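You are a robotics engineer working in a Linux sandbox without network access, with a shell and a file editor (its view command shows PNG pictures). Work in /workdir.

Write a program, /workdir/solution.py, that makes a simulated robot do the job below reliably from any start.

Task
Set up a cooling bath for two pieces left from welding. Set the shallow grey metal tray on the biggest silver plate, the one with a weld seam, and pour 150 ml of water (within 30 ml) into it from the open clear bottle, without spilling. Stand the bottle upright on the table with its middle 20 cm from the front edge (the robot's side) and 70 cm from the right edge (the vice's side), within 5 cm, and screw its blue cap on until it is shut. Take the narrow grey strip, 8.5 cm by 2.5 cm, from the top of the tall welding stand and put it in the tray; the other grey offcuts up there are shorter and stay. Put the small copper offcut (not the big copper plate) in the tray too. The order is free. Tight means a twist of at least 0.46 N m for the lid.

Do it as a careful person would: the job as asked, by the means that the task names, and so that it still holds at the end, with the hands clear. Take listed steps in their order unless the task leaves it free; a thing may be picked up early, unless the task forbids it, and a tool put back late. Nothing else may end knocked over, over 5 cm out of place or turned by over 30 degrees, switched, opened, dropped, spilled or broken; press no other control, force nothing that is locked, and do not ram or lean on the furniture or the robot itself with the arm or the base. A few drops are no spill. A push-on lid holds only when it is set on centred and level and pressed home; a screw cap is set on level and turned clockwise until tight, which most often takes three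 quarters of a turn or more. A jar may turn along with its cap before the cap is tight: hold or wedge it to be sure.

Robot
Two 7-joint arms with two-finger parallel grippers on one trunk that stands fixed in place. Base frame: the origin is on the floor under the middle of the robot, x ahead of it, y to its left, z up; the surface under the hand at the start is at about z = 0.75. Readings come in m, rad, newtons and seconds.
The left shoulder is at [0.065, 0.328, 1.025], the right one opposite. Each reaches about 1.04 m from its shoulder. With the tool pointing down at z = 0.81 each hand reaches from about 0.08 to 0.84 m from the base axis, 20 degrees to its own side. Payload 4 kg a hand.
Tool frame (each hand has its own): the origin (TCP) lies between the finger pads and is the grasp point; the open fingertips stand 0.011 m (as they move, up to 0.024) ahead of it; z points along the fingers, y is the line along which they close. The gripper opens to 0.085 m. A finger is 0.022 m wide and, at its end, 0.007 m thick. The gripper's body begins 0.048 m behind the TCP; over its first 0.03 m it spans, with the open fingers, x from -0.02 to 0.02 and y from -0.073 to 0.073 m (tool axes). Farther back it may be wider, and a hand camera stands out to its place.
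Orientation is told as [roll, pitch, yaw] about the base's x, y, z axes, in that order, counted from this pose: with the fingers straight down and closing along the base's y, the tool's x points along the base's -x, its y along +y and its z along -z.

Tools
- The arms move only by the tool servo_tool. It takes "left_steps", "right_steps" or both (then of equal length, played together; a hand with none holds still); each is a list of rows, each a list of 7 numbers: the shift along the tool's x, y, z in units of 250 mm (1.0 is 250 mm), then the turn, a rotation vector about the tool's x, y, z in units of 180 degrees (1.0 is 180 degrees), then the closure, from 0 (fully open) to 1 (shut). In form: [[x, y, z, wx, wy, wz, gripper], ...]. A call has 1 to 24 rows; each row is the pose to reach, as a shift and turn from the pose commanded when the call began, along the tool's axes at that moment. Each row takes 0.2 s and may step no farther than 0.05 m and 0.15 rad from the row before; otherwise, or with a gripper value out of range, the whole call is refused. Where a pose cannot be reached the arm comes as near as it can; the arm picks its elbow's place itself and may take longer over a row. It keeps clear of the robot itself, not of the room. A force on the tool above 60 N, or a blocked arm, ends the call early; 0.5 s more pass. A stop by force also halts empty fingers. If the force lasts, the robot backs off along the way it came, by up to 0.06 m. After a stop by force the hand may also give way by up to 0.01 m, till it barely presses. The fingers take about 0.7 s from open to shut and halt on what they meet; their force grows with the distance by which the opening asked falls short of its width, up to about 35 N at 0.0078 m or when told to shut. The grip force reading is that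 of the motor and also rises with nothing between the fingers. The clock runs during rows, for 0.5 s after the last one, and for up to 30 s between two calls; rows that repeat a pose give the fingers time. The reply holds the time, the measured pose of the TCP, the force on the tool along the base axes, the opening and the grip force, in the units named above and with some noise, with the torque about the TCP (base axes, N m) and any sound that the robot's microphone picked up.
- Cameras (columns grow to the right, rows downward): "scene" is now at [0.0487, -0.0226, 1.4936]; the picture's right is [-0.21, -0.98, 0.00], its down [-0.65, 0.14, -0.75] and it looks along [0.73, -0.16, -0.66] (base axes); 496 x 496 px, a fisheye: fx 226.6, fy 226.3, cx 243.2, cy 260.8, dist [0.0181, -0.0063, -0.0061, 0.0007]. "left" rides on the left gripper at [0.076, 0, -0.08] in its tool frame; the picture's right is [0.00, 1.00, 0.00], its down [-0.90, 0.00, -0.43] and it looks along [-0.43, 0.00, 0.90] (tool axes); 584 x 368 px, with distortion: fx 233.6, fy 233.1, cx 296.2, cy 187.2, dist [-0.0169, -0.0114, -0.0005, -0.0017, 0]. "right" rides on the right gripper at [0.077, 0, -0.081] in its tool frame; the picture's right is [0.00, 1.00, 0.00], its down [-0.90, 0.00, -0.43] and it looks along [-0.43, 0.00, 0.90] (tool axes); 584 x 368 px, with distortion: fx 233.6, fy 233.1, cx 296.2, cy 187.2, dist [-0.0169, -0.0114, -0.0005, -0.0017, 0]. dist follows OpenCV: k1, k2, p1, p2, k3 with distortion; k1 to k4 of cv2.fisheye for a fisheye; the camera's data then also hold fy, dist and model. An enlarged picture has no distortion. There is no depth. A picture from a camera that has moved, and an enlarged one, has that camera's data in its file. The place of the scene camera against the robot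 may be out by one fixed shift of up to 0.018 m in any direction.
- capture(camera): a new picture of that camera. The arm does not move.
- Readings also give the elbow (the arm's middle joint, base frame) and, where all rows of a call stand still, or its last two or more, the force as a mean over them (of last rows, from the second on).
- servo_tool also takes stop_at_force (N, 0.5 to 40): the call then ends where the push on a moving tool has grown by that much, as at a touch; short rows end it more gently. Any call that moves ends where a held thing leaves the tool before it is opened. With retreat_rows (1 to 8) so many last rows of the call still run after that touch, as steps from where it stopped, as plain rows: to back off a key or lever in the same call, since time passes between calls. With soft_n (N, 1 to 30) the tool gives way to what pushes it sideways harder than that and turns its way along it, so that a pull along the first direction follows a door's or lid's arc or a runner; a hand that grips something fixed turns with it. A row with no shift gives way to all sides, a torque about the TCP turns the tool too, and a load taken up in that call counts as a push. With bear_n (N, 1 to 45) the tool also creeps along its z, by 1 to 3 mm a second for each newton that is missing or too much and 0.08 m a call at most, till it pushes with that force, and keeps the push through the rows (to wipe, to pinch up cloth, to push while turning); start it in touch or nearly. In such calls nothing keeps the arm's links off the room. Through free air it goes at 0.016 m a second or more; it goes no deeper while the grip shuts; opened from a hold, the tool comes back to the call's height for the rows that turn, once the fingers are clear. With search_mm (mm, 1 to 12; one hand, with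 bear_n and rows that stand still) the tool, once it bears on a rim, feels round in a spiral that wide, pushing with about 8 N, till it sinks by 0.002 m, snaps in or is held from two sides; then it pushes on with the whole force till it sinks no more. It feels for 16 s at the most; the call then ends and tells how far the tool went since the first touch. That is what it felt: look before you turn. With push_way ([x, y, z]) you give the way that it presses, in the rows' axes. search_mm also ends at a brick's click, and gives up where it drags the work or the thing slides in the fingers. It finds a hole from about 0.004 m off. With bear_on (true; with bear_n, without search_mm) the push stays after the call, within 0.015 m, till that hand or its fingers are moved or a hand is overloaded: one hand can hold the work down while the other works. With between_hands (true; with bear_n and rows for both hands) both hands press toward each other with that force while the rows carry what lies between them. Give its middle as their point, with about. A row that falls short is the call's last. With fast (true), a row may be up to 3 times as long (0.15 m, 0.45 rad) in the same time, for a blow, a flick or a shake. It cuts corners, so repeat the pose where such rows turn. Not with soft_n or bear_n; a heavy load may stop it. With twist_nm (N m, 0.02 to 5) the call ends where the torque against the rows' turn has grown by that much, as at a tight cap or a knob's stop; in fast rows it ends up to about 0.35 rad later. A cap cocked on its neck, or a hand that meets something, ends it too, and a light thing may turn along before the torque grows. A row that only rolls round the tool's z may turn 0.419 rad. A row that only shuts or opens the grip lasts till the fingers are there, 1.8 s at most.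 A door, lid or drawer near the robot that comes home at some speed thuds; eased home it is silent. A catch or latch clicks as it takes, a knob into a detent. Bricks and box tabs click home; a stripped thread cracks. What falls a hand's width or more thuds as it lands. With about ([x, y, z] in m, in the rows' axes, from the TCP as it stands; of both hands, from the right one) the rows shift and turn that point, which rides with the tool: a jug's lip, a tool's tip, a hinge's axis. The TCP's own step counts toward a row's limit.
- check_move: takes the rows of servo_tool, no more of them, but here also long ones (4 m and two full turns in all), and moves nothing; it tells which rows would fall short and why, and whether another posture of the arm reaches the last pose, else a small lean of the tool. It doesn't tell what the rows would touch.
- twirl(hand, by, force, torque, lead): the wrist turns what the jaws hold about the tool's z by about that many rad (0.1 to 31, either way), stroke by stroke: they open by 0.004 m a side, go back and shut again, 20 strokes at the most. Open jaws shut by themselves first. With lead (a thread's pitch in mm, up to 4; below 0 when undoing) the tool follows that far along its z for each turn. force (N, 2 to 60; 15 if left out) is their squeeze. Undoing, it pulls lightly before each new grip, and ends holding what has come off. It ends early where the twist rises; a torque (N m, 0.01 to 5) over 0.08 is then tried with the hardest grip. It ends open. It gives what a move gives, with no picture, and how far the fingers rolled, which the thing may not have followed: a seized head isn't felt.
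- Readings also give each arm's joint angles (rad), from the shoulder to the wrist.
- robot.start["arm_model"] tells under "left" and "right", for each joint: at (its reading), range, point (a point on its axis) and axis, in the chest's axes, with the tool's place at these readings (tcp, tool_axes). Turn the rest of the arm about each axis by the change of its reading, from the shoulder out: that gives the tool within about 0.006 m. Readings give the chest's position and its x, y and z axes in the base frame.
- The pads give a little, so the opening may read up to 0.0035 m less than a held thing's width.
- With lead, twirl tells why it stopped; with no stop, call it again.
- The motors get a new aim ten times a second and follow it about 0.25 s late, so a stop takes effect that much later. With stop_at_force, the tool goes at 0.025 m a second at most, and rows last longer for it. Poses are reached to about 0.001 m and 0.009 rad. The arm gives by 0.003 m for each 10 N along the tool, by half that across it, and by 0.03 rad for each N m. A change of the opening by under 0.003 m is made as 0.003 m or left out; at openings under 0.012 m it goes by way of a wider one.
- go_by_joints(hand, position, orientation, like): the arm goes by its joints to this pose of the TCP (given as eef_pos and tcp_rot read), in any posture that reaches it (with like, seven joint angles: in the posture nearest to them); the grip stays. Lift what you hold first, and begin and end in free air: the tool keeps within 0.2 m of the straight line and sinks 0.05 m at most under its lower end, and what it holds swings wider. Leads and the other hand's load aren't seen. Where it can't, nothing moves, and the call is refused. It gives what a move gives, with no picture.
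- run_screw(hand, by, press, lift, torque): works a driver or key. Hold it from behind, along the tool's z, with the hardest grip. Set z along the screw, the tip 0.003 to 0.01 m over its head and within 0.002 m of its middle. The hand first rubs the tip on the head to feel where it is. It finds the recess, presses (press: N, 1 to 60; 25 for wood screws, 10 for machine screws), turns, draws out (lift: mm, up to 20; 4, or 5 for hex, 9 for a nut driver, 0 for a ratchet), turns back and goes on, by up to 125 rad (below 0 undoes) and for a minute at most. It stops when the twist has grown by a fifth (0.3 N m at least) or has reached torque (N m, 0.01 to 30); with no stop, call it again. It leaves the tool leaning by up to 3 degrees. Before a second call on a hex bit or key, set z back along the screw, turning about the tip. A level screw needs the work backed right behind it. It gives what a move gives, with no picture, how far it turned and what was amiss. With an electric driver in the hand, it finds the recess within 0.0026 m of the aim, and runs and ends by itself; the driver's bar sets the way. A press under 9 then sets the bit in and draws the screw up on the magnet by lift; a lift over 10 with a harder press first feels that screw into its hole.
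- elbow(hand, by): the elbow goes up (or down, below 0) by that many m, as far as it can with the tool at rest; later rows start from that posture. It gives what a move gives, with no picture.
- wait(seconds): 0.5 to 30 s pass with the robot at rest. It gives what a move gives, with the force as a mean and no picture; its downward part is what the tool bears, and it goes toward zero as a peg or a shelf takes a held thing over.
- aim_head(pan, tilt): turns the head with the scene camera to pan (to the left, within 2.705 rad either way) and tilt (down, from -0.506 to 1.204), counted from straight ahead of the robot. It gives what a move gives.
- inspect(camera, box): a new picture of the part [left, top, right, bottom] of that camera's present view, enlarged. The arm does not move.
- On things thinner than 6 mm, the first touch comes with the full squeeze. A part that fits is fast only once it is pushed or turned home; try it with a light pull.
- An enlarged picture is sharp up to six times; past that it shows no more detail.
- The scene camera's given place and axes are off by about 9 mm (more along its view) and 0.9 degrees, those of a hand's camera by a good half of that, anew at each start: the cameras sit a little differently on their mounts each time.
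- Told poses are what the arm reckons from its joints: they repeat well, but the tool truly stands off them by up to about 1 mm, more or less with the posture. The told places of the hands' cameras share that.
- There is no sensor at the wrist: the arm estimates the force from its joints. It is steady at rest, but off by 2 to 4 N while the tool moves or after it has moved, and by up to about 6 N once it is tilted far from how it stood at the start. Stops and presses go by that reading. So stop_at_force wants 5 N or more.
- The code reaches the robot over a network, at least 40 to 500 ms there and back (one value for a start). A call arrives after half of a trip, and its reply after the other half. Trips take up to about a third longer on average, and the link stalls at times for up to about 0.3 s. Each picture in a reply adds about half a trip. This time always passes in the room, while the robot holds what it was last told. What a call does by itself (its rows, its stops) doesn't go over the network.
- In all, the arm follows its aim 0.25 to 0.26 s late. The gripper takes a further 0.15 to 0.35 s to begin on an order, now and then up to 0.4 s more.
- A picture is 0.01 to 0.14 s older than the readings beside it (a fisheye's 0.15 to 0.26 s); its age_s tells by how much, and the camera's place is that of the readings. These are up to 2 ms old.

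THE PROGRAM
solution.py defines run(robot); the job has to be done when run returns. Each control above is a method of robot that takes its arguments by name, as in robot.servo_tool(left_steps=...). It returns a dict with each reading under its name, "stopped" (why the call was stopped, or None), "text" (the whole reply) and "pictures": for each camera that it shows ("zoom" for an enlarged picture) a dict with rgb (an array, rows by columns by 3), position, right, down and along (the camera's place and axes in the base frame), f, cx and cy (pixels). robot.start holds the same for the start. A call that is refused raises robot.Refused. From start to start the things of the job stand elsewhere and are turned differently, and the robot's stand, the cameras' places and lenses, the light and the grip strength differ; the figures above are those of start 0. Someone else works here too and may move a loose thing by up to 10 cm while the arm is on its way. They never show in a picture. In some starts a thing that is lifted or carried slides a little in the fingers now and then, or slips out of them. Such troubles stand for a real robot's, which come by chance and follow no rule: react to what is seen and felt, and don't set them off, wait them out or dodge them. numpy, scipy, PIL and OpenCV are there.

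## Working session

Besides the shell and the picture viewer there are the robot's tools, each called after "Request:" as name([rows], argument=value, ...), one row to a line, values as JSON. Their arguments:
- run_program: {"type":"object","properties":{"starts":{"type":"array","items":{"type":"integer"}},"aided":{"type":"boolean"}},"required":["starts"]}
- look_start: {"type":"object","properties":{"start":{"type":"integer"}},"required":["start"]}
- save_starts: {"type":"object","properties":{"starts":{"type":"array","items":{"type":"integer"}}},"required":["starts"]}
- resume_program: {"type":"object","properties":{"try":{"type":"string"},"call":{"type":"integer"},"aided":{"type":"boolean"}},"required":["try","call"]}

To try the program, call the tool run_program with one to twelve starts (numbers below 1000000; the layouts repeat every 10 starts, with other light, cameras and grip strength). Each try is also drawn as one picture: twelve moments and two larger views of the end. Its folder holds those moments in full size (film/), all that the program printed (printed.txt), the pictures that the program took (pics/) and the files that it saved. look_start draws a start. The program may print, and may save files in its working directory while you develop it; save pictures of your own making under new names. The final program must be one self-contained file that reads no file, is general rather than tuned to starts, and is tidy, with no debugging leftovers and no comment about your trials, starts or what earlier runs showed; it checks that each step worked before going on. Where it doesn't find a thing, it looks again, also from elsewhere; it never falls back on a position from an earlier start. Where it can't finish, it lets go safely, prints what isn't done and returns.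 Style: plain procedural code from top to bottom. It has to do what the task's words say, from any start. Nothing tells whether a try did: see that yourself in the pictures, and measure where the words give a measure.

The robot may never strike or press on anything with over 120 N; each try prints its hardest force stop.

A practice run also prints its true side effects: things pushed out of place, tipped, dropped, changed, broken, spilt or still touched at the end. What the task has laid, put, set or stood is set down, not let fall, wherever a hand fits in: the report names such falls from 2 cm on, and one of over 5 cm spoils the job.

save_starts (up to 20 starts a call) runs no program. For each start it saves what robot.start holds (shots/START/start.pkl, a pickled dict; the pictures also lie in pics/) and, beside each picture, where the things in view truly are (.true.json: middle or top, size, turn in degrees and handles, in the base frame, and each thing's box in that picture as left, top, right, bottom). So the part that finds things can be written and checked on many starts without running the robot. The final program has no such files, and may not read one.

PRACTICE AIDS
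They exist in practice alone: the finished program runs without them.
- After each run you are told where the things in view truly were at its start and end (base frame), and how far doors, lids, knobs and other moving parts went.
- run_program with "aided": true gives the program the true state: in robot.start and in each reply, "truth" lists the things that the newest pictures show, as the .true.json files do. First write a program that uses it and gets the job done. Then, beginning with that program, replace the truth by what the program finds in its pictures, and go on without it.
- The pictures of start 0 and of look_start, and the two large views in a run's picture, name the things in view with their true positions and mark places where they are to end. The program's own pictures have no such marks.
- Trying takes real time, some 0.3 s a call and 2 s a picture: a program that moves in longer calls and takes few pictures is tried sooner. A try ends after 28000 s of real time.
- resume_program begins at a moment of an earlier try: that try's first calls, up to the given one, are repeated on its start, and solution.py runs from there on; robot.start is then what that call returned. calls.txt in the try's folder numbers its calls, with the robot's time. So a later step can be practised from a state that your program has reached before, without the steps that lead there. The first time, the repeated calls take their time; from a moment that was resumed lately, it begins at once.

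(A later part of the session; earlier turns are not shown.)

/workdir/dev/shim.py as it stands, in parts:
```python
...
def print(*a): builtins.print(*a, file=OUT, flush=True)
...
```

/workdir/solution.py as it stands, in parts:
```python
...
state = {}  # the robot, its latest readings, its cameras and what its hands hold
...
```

View /tmp/m1.png

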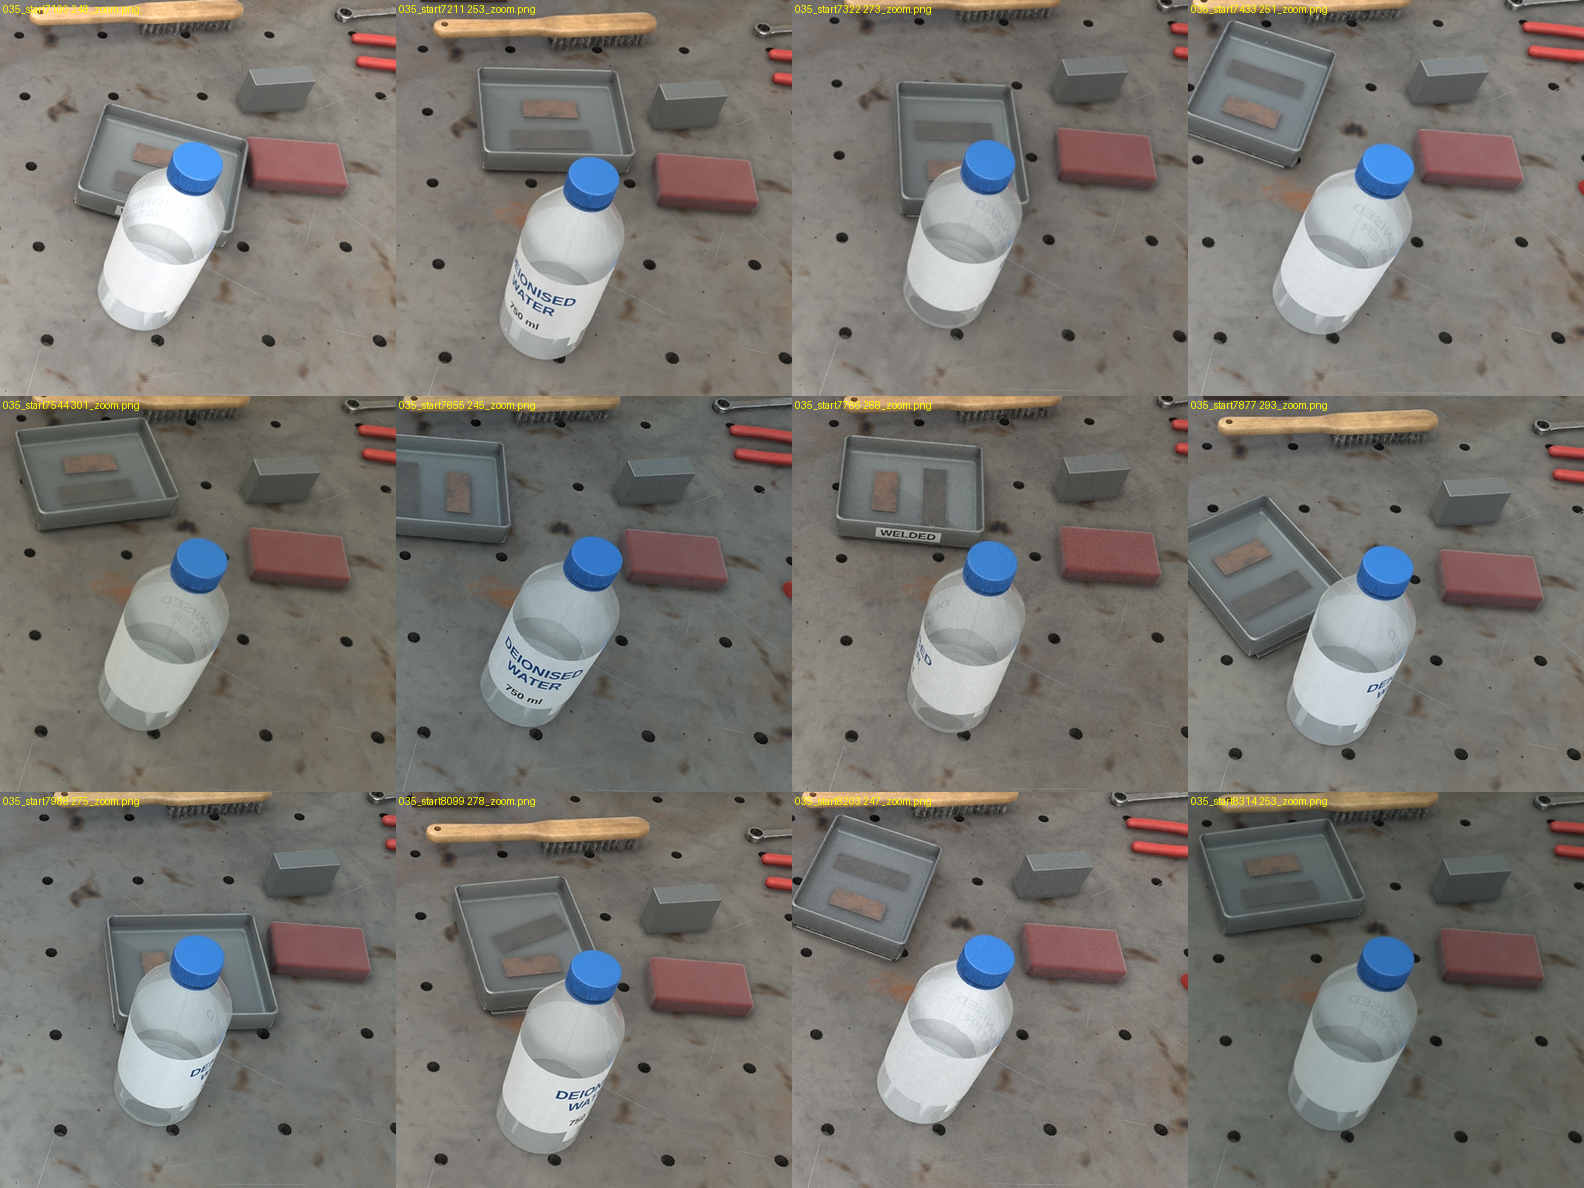

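View /tmp/m2.png

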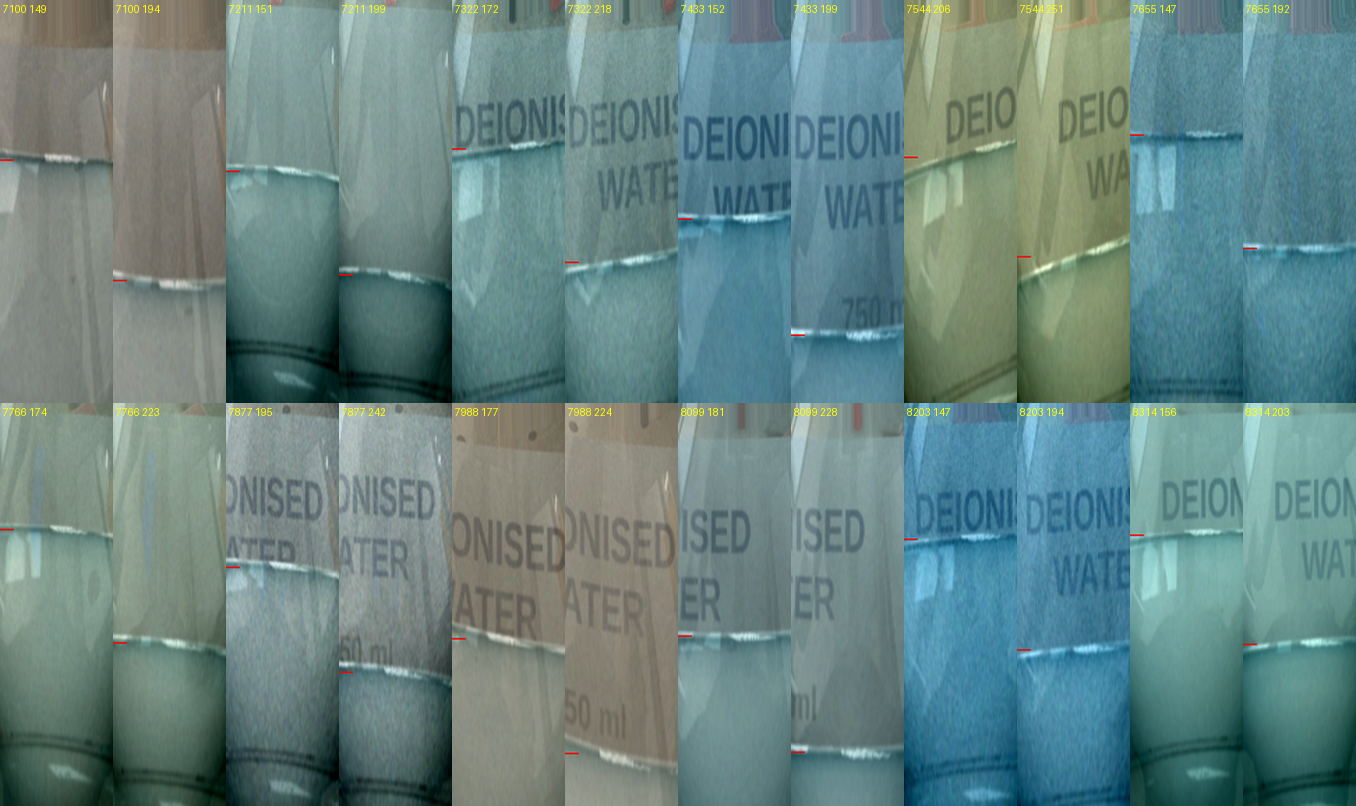

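View /tmp/m3.png

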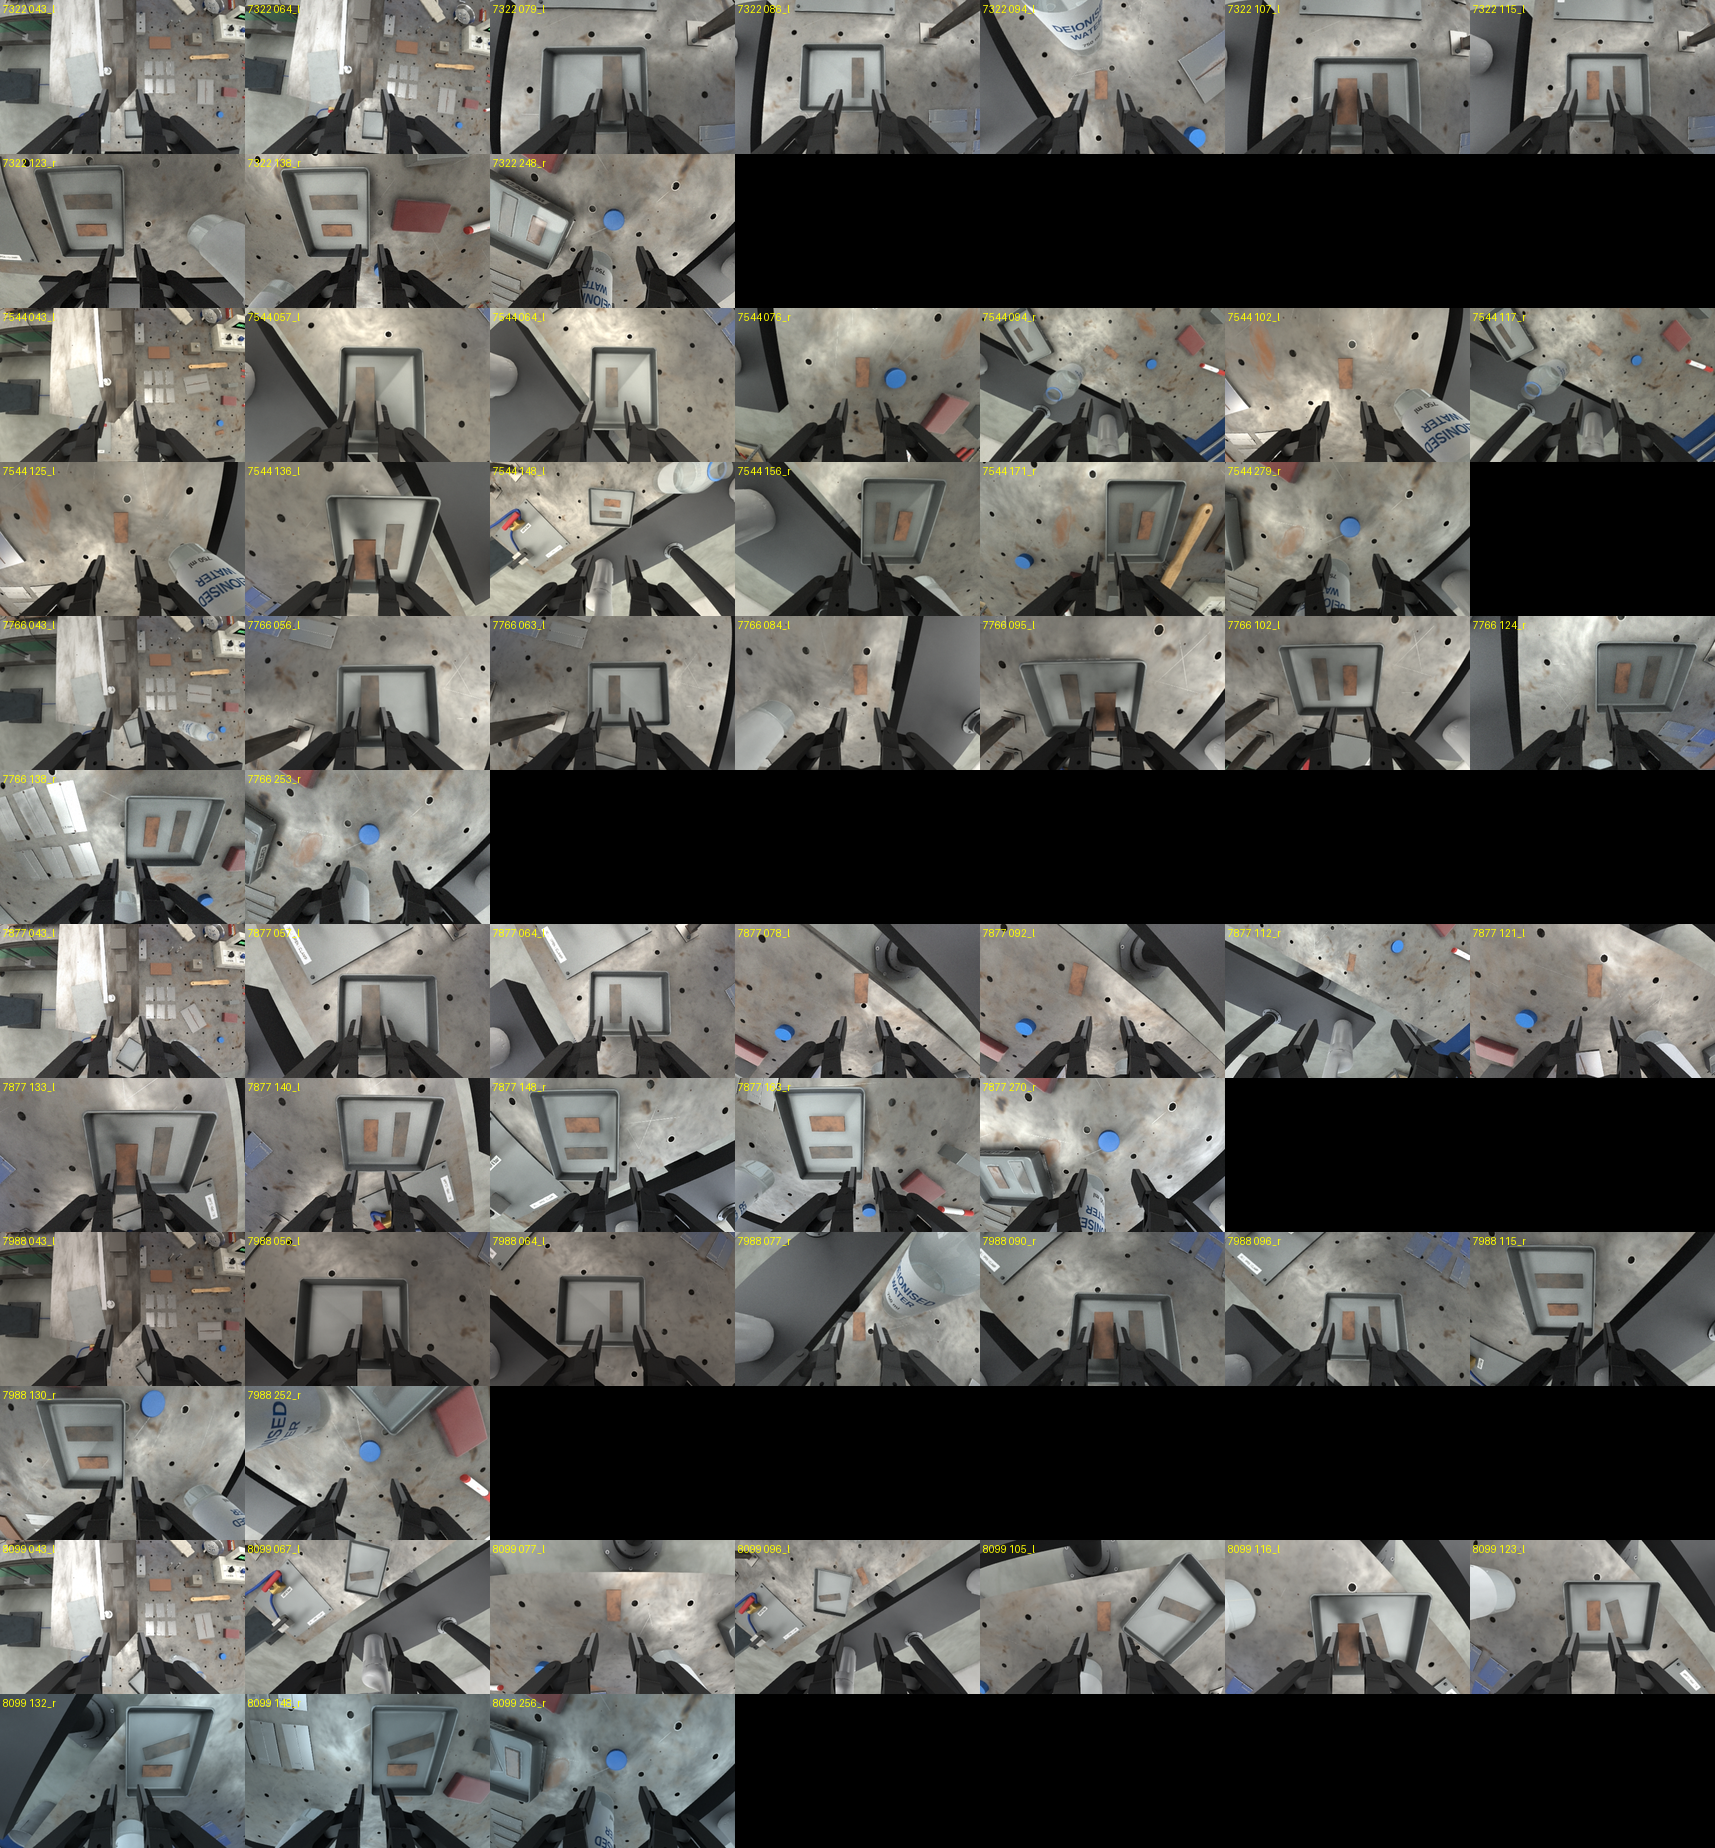

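```bash
cd /workdir; for d in runs/035_*; do echo "$(basename $d) $(awk '{c[$4]++} END{for(k in c) if(k!="inspect"&&k!="aim_head") printf "%s=%d ",substr(k,1,5),c[k]}' $d/calls.txt)"; done; for s in 7766 7988 7322; do echo; echo $s; awk '$1>26 && $1<135{print $1":"int($2)":"substr($4,1,3)}' runs/035_start$s/calls.txt | tr '\n' ' '; done; echo; cmp solution.py runs/035_start8314/solution.py && echo "same as tried"; grep -nE "open\(|pickle|truth|TODO|debug|import |print\(" solution.py; python -m pyflakes solution.py 2>&1 | head -3
```

```text
035_start7100 wait=12 twirl=1 captu=33 go_by=2 servo=120 
035_start7211 wait=12 twirl=1 captu=34 go_by=3 servo=123 
035_start7322 wait=12 twirl=1 captu=36 go_by=2 elbow=1 servo=135 
035_start7433 wait=12 twirl=1 captu=33 go_by=3 servo=122 
035_start7544 wait=12 twirl=1 captu=39 go_by=3 servo=149 
035_start7655 wait=12 twirl=1 captu=33 go_by=2 servo=118 
035_start7766 wait=21 twirl=1 captu=33 go_by=2 elbow=18 servo=123 
035_start7877 wait=12 twirl=1 captu=37 go_by=3 servo=146 
035_start7988 wait=15 twirl=1 captu=38 go_by=4 elbow=3 servo=132 
035_start8099 wait=12 twirl=1 captu=35 go_by=3 servo=138 
035_start8203 wait=12 twirl=1 captu=33 go_by=2 elbow=1 servo=119 
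035_start8314 wait=12 twirl=1 captu=35 go_by=3 servo=121 

7766
27:85:ser 28:85:ins 29:87:ser 30:87:ins 31:88:ins 32:88:ins 33:90:ser 34:92:ser 35:92:cap 36:92:ins 37:94:ser 38:96:ser 39:98:ser 40:98:ser 41:100:ser 42:102:ser 43:102:ins 44:107:ser 45:112:ser 46:112:cap 47:112:ins 48:114:ser 49:117:ser 50:118:ser 51:119:ser 52:120:cap 53:120:ins 54:126:ser 55:129:ser 56:130:wai 57:131:elb 58:132:wai 59:133:elb 60:134:wai 61:135:elb 62:136:ser 63:136:ins 64:136:ins 65:138:ser 66:142:ser 67:142:cap 68:142:ins 69:144:ser 70:146:ser 71:148:ser 72:149:ser 73:150:ser 74:152:ser 75:152:ins 76:158:ser 77:158:cap 78:158:ins 79:160:ser 80:162:ser 81:163:ser 82:165:ser 83:165:cap 84:165:ins 85:170:ser 86:172:ser 87:173:wai 88:174:elb 89:175:wai 90:176:elb 91:177:wai 92:178:elb 93:179:ser 94:180:ins 95:180:ins 96:182:ser 97:189:ser 98:190:ser 99:190:cap 100:191:ins 101:192:ser 102:195:ser 103:196:ser 104:198:ser 105:198:ins 106:204:ser 107:208:ser 108:209:ser 109:212:ser 110:213:ser 111:215:ser 112:215:cap 113:215:ins 114:220:ser 115:220:ins 116:222:ser 117:226:ser 118:229:elb 119:235:ser 120:238:elb 121:241:ser 122:241:ins 123:243:ser 124:244:ins 125:245:ser 126:245:ins 127:246:ser 128:247:ins 129:248:ser 130:249:ins 131:251:ser 132:252:ser 133:252:cap 134:254:elb 
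7988
27:86:ser 28:86:ins 29:88:ser 30:88:ins 31:88:ins 32:89:ins 33:91:ser 34:93:ser 35:93:cap 36:93:ins 37:95:ser 38:97:ser 39:99:ser 40:100:ser 41:101:ser 42:104:ser 43:104:ins 44:109:ser 45:112:ser 46:112:cap 47:112:ins 48:114:ser 49:116:ser 50:117:ser 51:119:ser 52:120:ser 53:120:cap 54:120:ins 55:125:ser 56:127:ser 57:131:go_ 58:132:ser 59:132:ins 60:132:ins 61:134:ser 62:139:ser 63:139:cap 64:140:ins 65:141:ser 66:144:ser 67:146:ser 68:146:ser 69:147:ser 70:149:ser 71:149:ins 72:155:ser 73:160:ser 74:160:cap 75:160:ins 76:162:ser 77:164:ser 78:166:ser 79:167:ser 80:167:cap 81:167:ins 82:174:ser 83:176:elb 84:178:ser 85:179:wai 86:180:elb 87:182:wai 88:183:elb 89:194:go_ 90:195:ser 91:196:ins 92:196:ins 93:197:ser 94:202:ser 95:202:cap 96:202:ins 97:205:ser 98:206:ser 99:208:ser 100:209:ser 101:209:ins 102:215:ser 103:217:ser 104:218:ser 105:221:ser 106:222:ser 107:223:ser 108:223:cap 109:223:ins 110:228:ser 111:228:ins 112:230:ser 113:233:ser 114:238:ser 115:240:ser 116:240:ins 117:242:ser 118:242:ins 119:244:ser 120:244:ins 121:245:ser 122:245:ins 123:247:ser 124:247:ins 125:249:ser 126:251:ser 127:251:cap 128:253:ser 129:253:cap 130:257:ser 131:257:cap 132:259:ser 133:259:cap 134:261:ser 
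7322
27:84:ser 28:84:ins 29:85:ser 30:85:ins 31:86:ins 32:86:ins 33:88:ser 34:89:ser 35:90:cap 36:90:ins 37:91:ser 38:93:ser 39:95:ser 40:96:ser 41:97:ser 42:99:ser 43:100:ser 44:104:ser 45:106:ser 46:106:ins 47:108:ser 48:108:ins 49:109:ins 50:109:ins 51:111:ser 52:112:ser 53:112:cap 54:113:ins 55:114:ser 56:116:ser 57:118:ser 58:119:ser 59:120:ser 60:123:ser 61:123:ins 62:128:ser 63:129:ser 64:132:ser 65:132:cap 66:132:ins 67:134:ser 68:136:ser 69:137:ser 70:139:ser 71:139:cap 72:139:ins 73:145:ser 74:145:ins 75:145:ins 76:146:ser 77:151:ser 78:151:cap 79:151:ins 80:153:ser 81:155:ser 82:157:ser 83:157:ser 84:159:ser 85:160:ser 86:160:ins 87:166:ser 88:170:ser 89:170:cap 90:170:ins 91:171:ser 92:174:ser 93:175:ser 94:176:ser 95:178:ser 96:178:cap 97:178:ins 98:183:ser 99:183:ins 100:184:ins 101:186:ser 102:191:ser 103:191:cap 104:191:ins 105:193:ser 106:195:ser 107:196:ser 108:198:ser 109:198:ins 110:204:ser 111:207:ser 112:208:ser 113:211:ser 114:212:ser 115:214:ser 116:214:cap 117:214:ins 118:218:ser 119:218:ins 120:220:ser 121:223:ser 122:226:ser 123:228:ser 124:228:ins 125:231:ser 126:231:ins 127:232:ser 128:232:ins 129:234:ser 130:234:ins 131:236:ser 132:236:ins 133:238:ser 134:240:ser 
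same as tried
11:from itertools import product
13:import cv2
14:import numpy as np
15:from scipy import ndimage
16:from scipy.optimize import least_squares
17:from scipy.spatial.transform import Rotation
1845:            print('The %s hand could not be taken clear: %s.' % (hand, trouble))
1860:    print('\n'.join(undone))
python3.13: No module named pyflakes
```

View /workdir/runs/035_start7766/film.png

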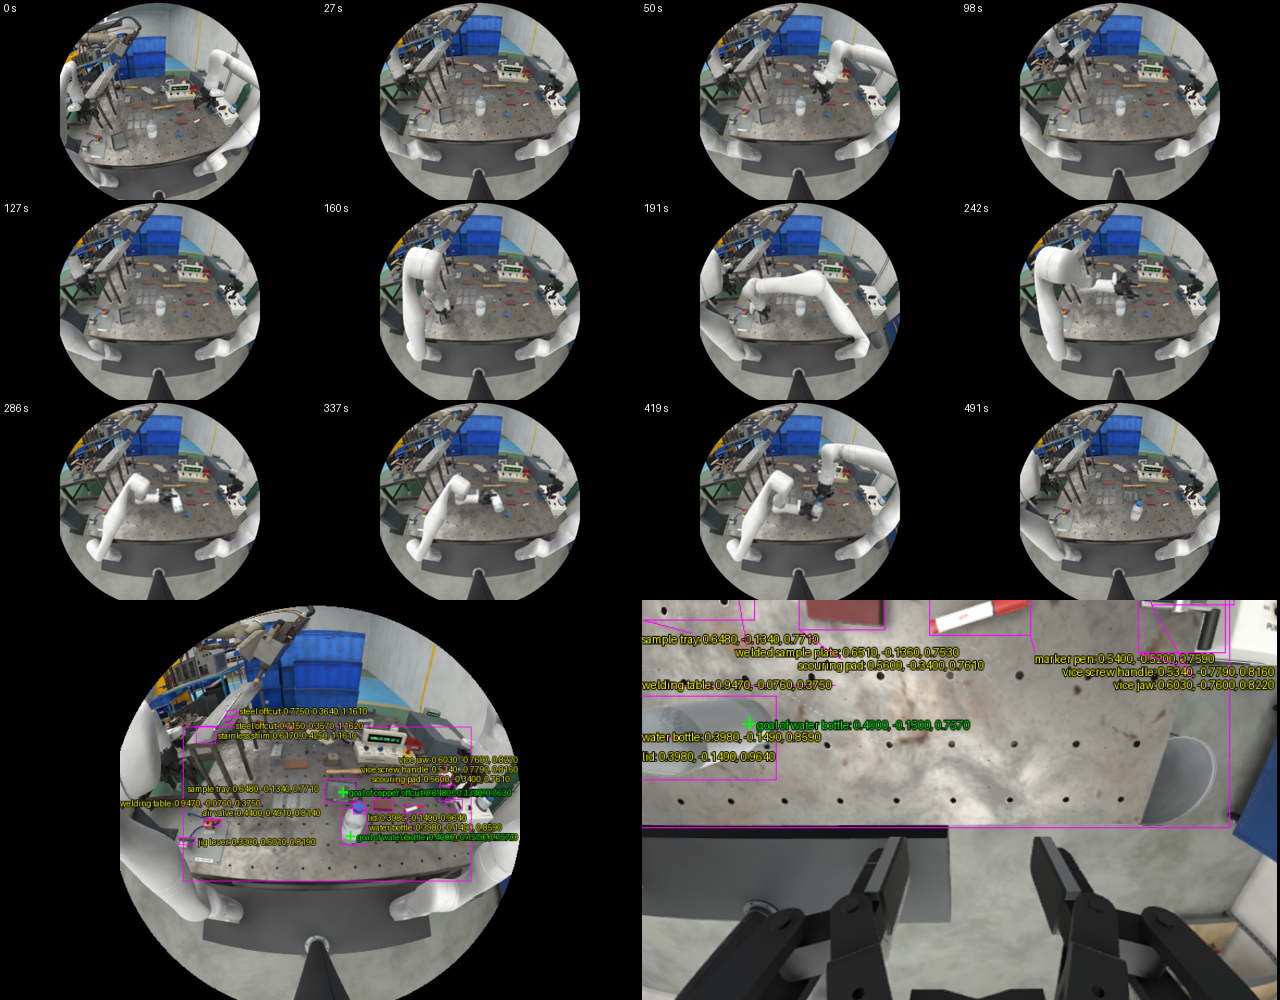

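```bash
cd /workdir; for d in runs/02[56]_* runs/03[13]_*; do w=$(grep -c " wait" $d/calls.txt); e=$(grep -c " elbow" $d/calls.txt); [ $e -gt 2 ] && echo "$(basename $d) wait=$w elbow=$e go=$(grep -c go_by $d/calls.txt)"; done; cat > dev/test_unfold.py <<'E'


_call2 = call
def call(tool, **a):
    try: return _call2(tool, **a)
    except state['robot'].Refused as e:
        print('REFUSED', tool, e, np.round(state['now']['left_joint angles'], 2), state['now']['left_elbow']); raise
_run2 = run
def run(robot):
    for j in robot.start['arm_model']['left']['joints'] if 'joints' in robot.start['arm_model']['left'] else []: print(j)
    try: _run2(robot)
    except SystemExit: pass
def move_tray(): raise SystemExit
E
cat src/*.py dev/shim.py dev/test_unfold.py > solution.py; cat dev/kin.py | head -50
```

```text
025_start322 wait=12 elbow=5 go=3
025_start766 wait=15 elbow=6 go=2
025_start988 wait=18 elbow=4 go=4
026_start2112 wait=17 elbow=5 go=3
026_start2889 wait=12 elbow=4 go=3
031_start3766 wait=12 elbow=3 go=3
031_start3988 wait=17 elbow=7 go=4
031_start4099 wait=20 elbow=12 go=2
031_start4316 wait=15 elbow=6 go=2
033_start5766 wait=19 elbow=3 go=3
import numpy as np
from scipy.spatial.transform import Rotation as Rot
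ARM = {}
def spin(axis, a):
    x, y, z = axis
    K = np.array([[0, -z, y], [z, 0, -x], [-y, x, 0]])
    return np.eye(3) + np.sin(a) * K + (1 - np.cos(a)) * K @ K
def load_arms(start):
    chest = np.array(start['chest position'])
    for hand in ('left', 'right'):
        m = start['arm_model'][hand]
        ax = np.array(m['axis']); ax /= np.linalg.norm(ax, axis=1)[:, None]
        ARM[hand] = dict(at=np.array(m['at']), lim=np.array(m['range']), pt=np.array(m['point']) + chest, ax=ax,
                         tcp=np.array(m['tcp']) + chest, R=Rot.from_matrix(np.array(m['tool_axes']).T).as_matrix())
def fk(hand, q):
    m = ARM[hand]
    R, t = np.eye(3), np.zeros(3)
    pts, axes = [], []
    for i in range(7):
        p, a = R @ m['pt'][i] + t, R @ m['ax'][i]
        pts.append(p); axes.append(a)
        Q = spin(a, q[i] - m['at'][i])
        R, t = Q @ R, Q @ (t - p) + p
    return R @ m['tcp'] + t, R @ m['R'], np.array(pts), np.array(axes)
def ik(hand, p, R, q0, rest=None, n=60):
    q = np.array(q0, float); lim = ARM[hand]['lim']
    for k in range(n):
        p1, R1, pts, axes = fk(hand, q)
        e = np.r_[p - p1, 0.3 * Rot.from_matrix(R @ R1.T).as_rotvec()]
        J = np.vstack([np.cross(axes, p1 - pts).T, 0.3 * axes.T])
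        Ji = J.T @ np.linalg.inv(J @ J.T + 1e-4 * np.eye(6))
        dq = Ji @ e
        if rest is not None and k < n - 10:
            dq += (np.eye(7) - Ji @ J) @ (0.3 * np.array([0, 0, 1, 0, 0, 0, 0]) * (rest - q))
        q = np.clip(q + dq * min(1, 0.4 / (np.abs(dq).max() + 1e-9)), lim[:, 0] + 0.02, lim[:, 1] - 0.02)
        if np.abs(dq).max() < 1e-4: break
    return q, np.linalg.norm(e)
```

Request:
run_program(starts=[7766], aided=true)

```text
start 7766: the program ran to its end; ended at 180 s after 99 calls; force stops 0; side effects: none; picture: runs/036_start7766/film.png
truly, at the start (base frame, m): sample tray middle [0.425, 0.283, 0.765], turned 17.0 degrees; welded sample plate middle [0.651, -0.136, 0.753], turned 83.0 degrees; water bottle middle [0.452, -0.023, 0.859], turned 168.0 degrees; welding table middle [0.947, -0.076, 0.375], turned -90.0 degrees; run-off strip middle [0.622, 0.347, 1.161], turned -90.0 degrees; copper offcut middle [0.263, -0.108, 0.752], turned -178.0 degrees; stainless shim middle [0.617, 0.425, 1.161], turned -76.0 degrees; steel offcut middle [0.715, 0.357, 1.162], turned -86.0 degrees; air valve middle [0.44, 0.491, 0.814], turned to 0.0 degrees (shut 0.0, open 90.0); lid middle [0.42, -0.27, 0.758], turned -90.0 degrees; steel offcut middle [0.775, 0.364, 1.161], turned -88.0 degrees; jig lever middle [0.33, 0.601, 0.819], turned to 0.0 degrees (shut 0.0, open 90.0); scouring pad middle [0.56, -0.34, 0.761]; marker pen middle [0.54, -0.52, 0.759], turned -75.0 degrees
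truly, at the end (base frame, m): sample tray middle [0.425, 0.283, 0.765], turned 17.0 degrees; welded sample plate middle [0.651, -0.136, 0.753], turned 83.0 degrees; water bottle middle [0.452, -0.023, 0.859], turned 168.0 degrees; welding table middle [0.947, -0.076, 0.375], turned -90.0 degrees; run-off strip middle [0.452, 0.29, 0.755], turned -162.0 degrees; copper offcut middle [0.396, 0.275, 0.756], turned -164.0 degrees; stainless shim middle [0.617, 0.425, 1.161], turned -76.0 degrees; air valve middle [0.44, 0.491, 0.814], turned to 0.0 degrees (shut 0.0, open 90.0); steel offcut middle [0.715, 0.357, 1.162], turned -86.0 degrees; marker pen middle [0.54, -0.52, 0.759], turned -75.0 degrees; jig lever middle [0.33, 0.601, 0.819], turned to 0.0 degrees (shut 0.0, open 90.0); lid middle [0.42, -0.27, 0.758], turned -90.0 degrees; scouring pad middle [0.56, -0.34, 0.761]; steel offcut middle [0.775, 0.364, 1.161], turned -88.0 degrees; vice screw handle middle [0.534, -0.779, 0.816], turned to 0.0 degrees (shut 0.0, open 2448.0); vice jaw middle [0.603, -0.76, 0.822], slid to 0.0 (shut 0.0, open 0.034)
truly, parts that move: air valve turns from 0 (shut) to 90 (open) degrees: 0 at the start, 0 to 0 on the way, 0 at the end; jig lever turns from 0 (shut) to 90 (open) degrees: 0 at the start, 0 to 0 on the way, 0 at the end; vice screw handle turns from 0 (shut) to 2448 (open) degrees: 0 at the start, 0 to 0 on the way, 0 at the end; vice jaw slides from 0 (shut) to 34 (open) mm: 0 at the start, 0 to 0 on the way, 0 at the end
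```

```bash
cd /workdir; cp /tmp/final_v4.py solution.py; grep -vE "find#|truth" runs/036_start7766/log.txt | awk 'NR<9 || NR>34' | cut -c1-420 | head -70
```

```text
>> survey []
>> unfold ['left']
1 2.3 servo l 6 [0.3297, 0.3302, 1.2802] [-1.8e+02 -1.0e-01] w 0.0852 Fz -1.1 q [-1.7, -0.1, -1.5, 1.1, -0.1, 2.1, -3.0] ez 1.4439  
2 11.7 go_by l 0 [0.3304, 0.3301, 1.2802] [-0.2  0.2] w 0.0852 Fz 1.4 q [-0.5, -0.0, -0.5, 1.1, -0.0, 2.0, 0.0] ez 1.4451  
3 13.1 servo l 4 [0.3581, 0.3996, 1.1405] [ 0.3 -0.3] w 0.0852 Fz 0.6 q [-0.6, -0.0, -0.3, 1.6, -0.0, 1.6, 0.2] ez 1.4461  
>> unfold ['right']
4 15.0 servo r 6 [0.3302, -0.3297, 1.1604] [ 1.8e+02 -1.0e-01] w 0.0852 Fz 1.2 q [1.7, -0.5, 1.0, 1.6, 0.4, 1.8, 2.5] ez 1.4009  
5 23.0 go_by r 0 [0.3304, -0.3302, 1.1603] [-0.1  0.2] w 0.0852 Fz 1.8 q [-0.0, -0.1, -0.0, 1.6, 0.0, 1.7, 0.0] ez 1.443  
>> lay_in_tray ['left', 'strip']
42 103.0 servo l 8 [0.6001, 0.3466, 1.2361] [ 0.1 30. ] w 0.0259 Fz -1.2 q [-0.2, 0.2, -0.2, 1.2, 0.0, 1.3, 0.0] ez 1.4379  
44 108.1 servo l 21 [0.5606, 0.25, 0.8186] [-0.1 30. ] w 0.0259 Fz 0.1 q [0.5, 0.6, 0.3, 2.2, 0.6, -0.1, -0.8] ez 1.3718  
45 112.7 servo l 19 [0.4452, 0.3117, 0.8179] [-73.4  29.9] w 0.0259 Fz -0.6 q [-0.1, 0.6, 0.4, 2.1, 2.1, -0.9, -0.5] ez 1.3679  
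48 114.5 servo l 3 [0.4449, 0.3111, 0.7934] [-73.4  30.4] w 0.0259 Fz 1.2 q [-0.1, 0.7, 0.3, 2.1, 2.0, -0.8, -0.4] ez 1.3509  
>> touch_down ['left']
49 117.1 servo l 15 [0.4448, 0.3112, 0.7802] [-73.3  30.4] w 0.0259 Fz 0.3 q [-0.1, 0.7, 0.3, 2.1, 2.0, -0.8, -0.4] ez 1.3419 stopped in row 10 (left hand): the force on the tool changed by as much as  
<< touch_down 0.001
50 118.3 servo l 1 [0.4448, 0.3111, 0.7802] [-73.4  29.9] w 0.0365 Fz 0.8 q [-0.1, 0.7, 0.3, 2.2, 2.0, -0.8, -0.4] ez 1.3431  
51 119.8 servo l 5 [0.4385, 0.331, 0.856] [-73.6  29.9] w 0.0365 Fz -1.6 q [-0.1, 0.5, 0.4, 2.1, 2.2, -0.9, -0.6] ez 1.3868  
<< lay_in_tray True
54 126.4 servo l 17 [0.3611, 0.4008, 1.1397] [-0.  -0.1] w 0.0365 Fz -1.5 q [-2.0, -0.1, -1.6, 1.5, 3.0, -1.6, -2.7] ez 1.4398  
>> unfold ['left']
55 128.6 servo l 6 [0.3306, 0.3304, 1.279] [-0.  -0.1] w 0.0365 Fz -0.9 q [-1.7, -0.1, -1.5, 1.1, 3.1, -2.1, -3.0] ez 1.4442  
REFUSED go_by_joints it found no way there; nothing moved [-1.74 -0.07 -1.54  1.09  3.06 -2.05 -2.98] [0.055, 0.2921, 1.4439]
56 130.6 elbow l 0 [0.3305, 0.3304, 1.2788] [-0.  -0.2] w 0.0365 Fz -0.8 q [-1.7, -0.1, -1.5, 1.1, 3.1, -2.1, -3.0] ez 1.4439  
REFUSED go_by_joints it found no way there; nothing moved [-1.74 -0.07 -1.54  1.09  3.06 -2.05 -2.98] [0.055, 0.2921, 1.4439]
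57 132.7 elbow l 0 [0.3305, 0.3304, 1.2788] [-0.  -0.2] w 0.0365 Fz -0.8 q [-1.7, -0.1, -1.5, 1.1, 3.1, -2.1, -3.0] ez 1.4439  
REFUSED go_by_joints it found no way there; nothing moved [-1.74 -0.07 -1.54  1.09  3.06 -2.05 -2.98] [0.055, 0.2921, 1.4439]
58 134.8 elbow l 0 [0.3305, 0.3304, 1.2788] [-0.  -0.2] w 0.0365 Fz -0.7 q [-1.7, -0.1, -1.5, 1.1, 3.1, -2.1, -3.0] ez 1.4439  
59 136.4 servo l 4 [0.3599, 0.3997, 1.1393] [0. 0.] w 0.0365 Fz 0.2 q [-2.1, -0.4, -1.3, 1.6, 2.8, -1.7, -2.4] ez 1.4169  
>> fetch_piece ['copper']
62 137.9 servo l 1 [0.36, 0.3996, 1.1396] [-0.1  0. ] w 0.0365 Fz 0.1 q [-2.1, -0.4, -1.3, 1.6, 2.8, -1.7, -2.4] ez 1.4169  
63 142.1 servo l 18 [0.2645, -0.0872, 0.8501] [-89.    0.1] w 0.0365 Fz 0.1 q [-1.5, -0.7, -2.3, 1.7, 2.5, -1.0, -2.1] ez 1.3331  
66 144.3 servo l 2 [0.262, -0.1077, 0.8091] [-88.   -0.1] w 0.0365 Fz -0.5 q [-1.6, -0.8, -2.4, 1.7, 2.5, -0.9, -2.1] ez 1.3091  
67 146.1 servo l 6 [0.2615, -0.1072, 0.7792] [-88.1  -0.1] w 0.0365 Fz -0.6 q [-1.6, -0.9, -2.4, 1.7, 2.4, -0.9, -2.1] ez 1.2952  
>> touch_down ['left']
68 148.1 servo l 10 [0.2615, -0.1082, 0.7729] [-88.   -0.1] w 0.0391 Fz 0.4 q [-1.6, -0.9, -2.4, 1.7, 2.4, -0.9, -2.1] ez 1.29 stopped in row 7 (left hand): the force on the tool changed by as much as w 
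<< touch_down -0.0015
69 148.9 servo l 1 [0.2616, -0.1081, 0.773] [-88.   -0.1] w 0.0391 Fz 0.4 q [-1.6, -0.9, -2.4, 1.7, 2.4, -0.9, -2.1] ez 1.29  
70 150.2 servo l 1 [0.2612, -0.1086, 0.7739] [-88.  -0.] w 0.0259 Fz 3.5 q [-1.6, -0.9, -2.4, 1.7, 2.4, -0.9, -2.1] ez 1.2907  
>> lay_in_tray ['left', 'copper']
71 152.0 servo l 6 [0.2617, -0.1086, 0.8125] [-88.   0.] w 0.0259 Fz -0.8 q [-1.6, -0.8, -2.4, 1.7, 2.4, -0.9, -2.1] ez 1.309  
73 157.6 servo l 24 [0.3958, 0.276, 0.8145] [-73.5   0.2] w 0.0259 Fz 0.7 q [-2.4, -0.6, -2.3, 2.2, 2.4, -0.7, -1.2] ez 1.3679  
76 159.4 servo l 3 [0.3966, 0.2752, 0.7909] [-73.5   0.2] w 0.0259 Fz 0.2 q [-2.5, -0.7, -2.4, 2.2, 2.3, -0.6, -1.1] ez 1.3571  
>> touch_down ['left']
77 161.8 servo l 15 [0.3963, 0.2749, 0.7778] [-73.6   0.2] w 0.0259 Fz 0.9 q [-2.5, -0.7, -2.4, 2.2, 2.3, -0.6, -1.1] ez 1.3489 stopped in row 9 (left hand): the force on the tool changed by as much as w 
<< touch_down 0.0009
78 163.0 servo l 1 [0.3963, 0.2749, 0.7778] [-73.6   0.2] w 0.036 Fz 0.8 q [-2.5, -0.7, -2.4, 2.2, 2.3, -0.6, -1.1] ez 1.3489  
79 164.6 servo l 5 [0.3907, 0.2934, 0.8531] [-73.5   0. ] w 0.036 Fz 1.1 q [-2.4, -0.5, -2.2, 2.1, 2.5, -0.8, -1.2] ez 1.386  
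<< lay_in_tray True
82 169.5 servo l 16 [0.3606, 0.3999, 1.1398] [0.4 0.1] w 0.036 Fz 0.9 q [-2.2, -0.5, -1.2, 1.5, 2.7, -1.8, -2.2] ez 1.3948  
>> unfold ['left']
83 171.8 servo l 6 [0.3288, 0.3293, 1.2801] [0.2 0.1] w 0.036 Fz -0.2 q [-1.7, -0.1, -1.5, 1.1, 3.1, -2.1, -3.0] ez 1.444  
REFUSED go_by_joints it found no way there; nothing moved [-1.66 -0.08 -1.46  1.09  3.06 -2.05 -2.99] [0.0519, 0.291, 1.444]
84 173.9 elbow l 0 [0.3287, 0.3294, 1.2799] [0.2 0. ] w 0.036 Fz -0.3 q [-1.7, -0.1, -1.5, 1.1, 3.1, -2.1, -3.0] ez 1.4439  
REFUSED go_by_joints it found no way there; nothing moved [-1.66 -0.08 -1.46  1.09  3.06 -2.05 -2.99] [0.052, 0.2919, 1.4439]
85 175.9 elbow l 0 [0.3287, 0.3294, 1.2799] [0.2 0. ] w 0.036 Fz -0.1 q [-1.7, -0.1, -1.5, 1.1, 3.1, -2.1, -3.0] ez 1.4439  
REFUSED go_by_joints it found no way there; nothing moved [-1.66 -0.08 -1.46  1.09  3.06 -2.05 -2.99] [0.052, 0.2919, 1.4439]
86 178.2 elbow l 0 [0.3287, 0.3294, 1.2799] [0.2 0. ] w 0.036 Fz -0.2 q [-1.7, -0.1, -1.5, 1.1, 3.1, -2.1, -3.0] ez 1.4439  
87 179.5 servo l 4 [0.3603, 0.4014, 1.1406] [-0.3 -0.1] w 0.036 Fz 1.1 q [-2.1, -0.3, -1.3, 1.5, 2.8, -1.7, -2.4] ez 1.42  
END {'table': [0.1988, -0.8472, 0.75, -0.0395], 'bottle': [0.4508, -0.0226, 0.75, 0.0], 'tray': [0.4237, 0.2838, 0.75, 16.5], 'plate': [0.6492, -0.1346, 0.75, 82.5], 'cap': [0.4186, -0.2691, 0.75, 0.0], 'copper': [0.3953, 0.2758, 0.753, 286.0], 'strip': [0.4503, 0.2911, 0.753, 108.0]}
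```

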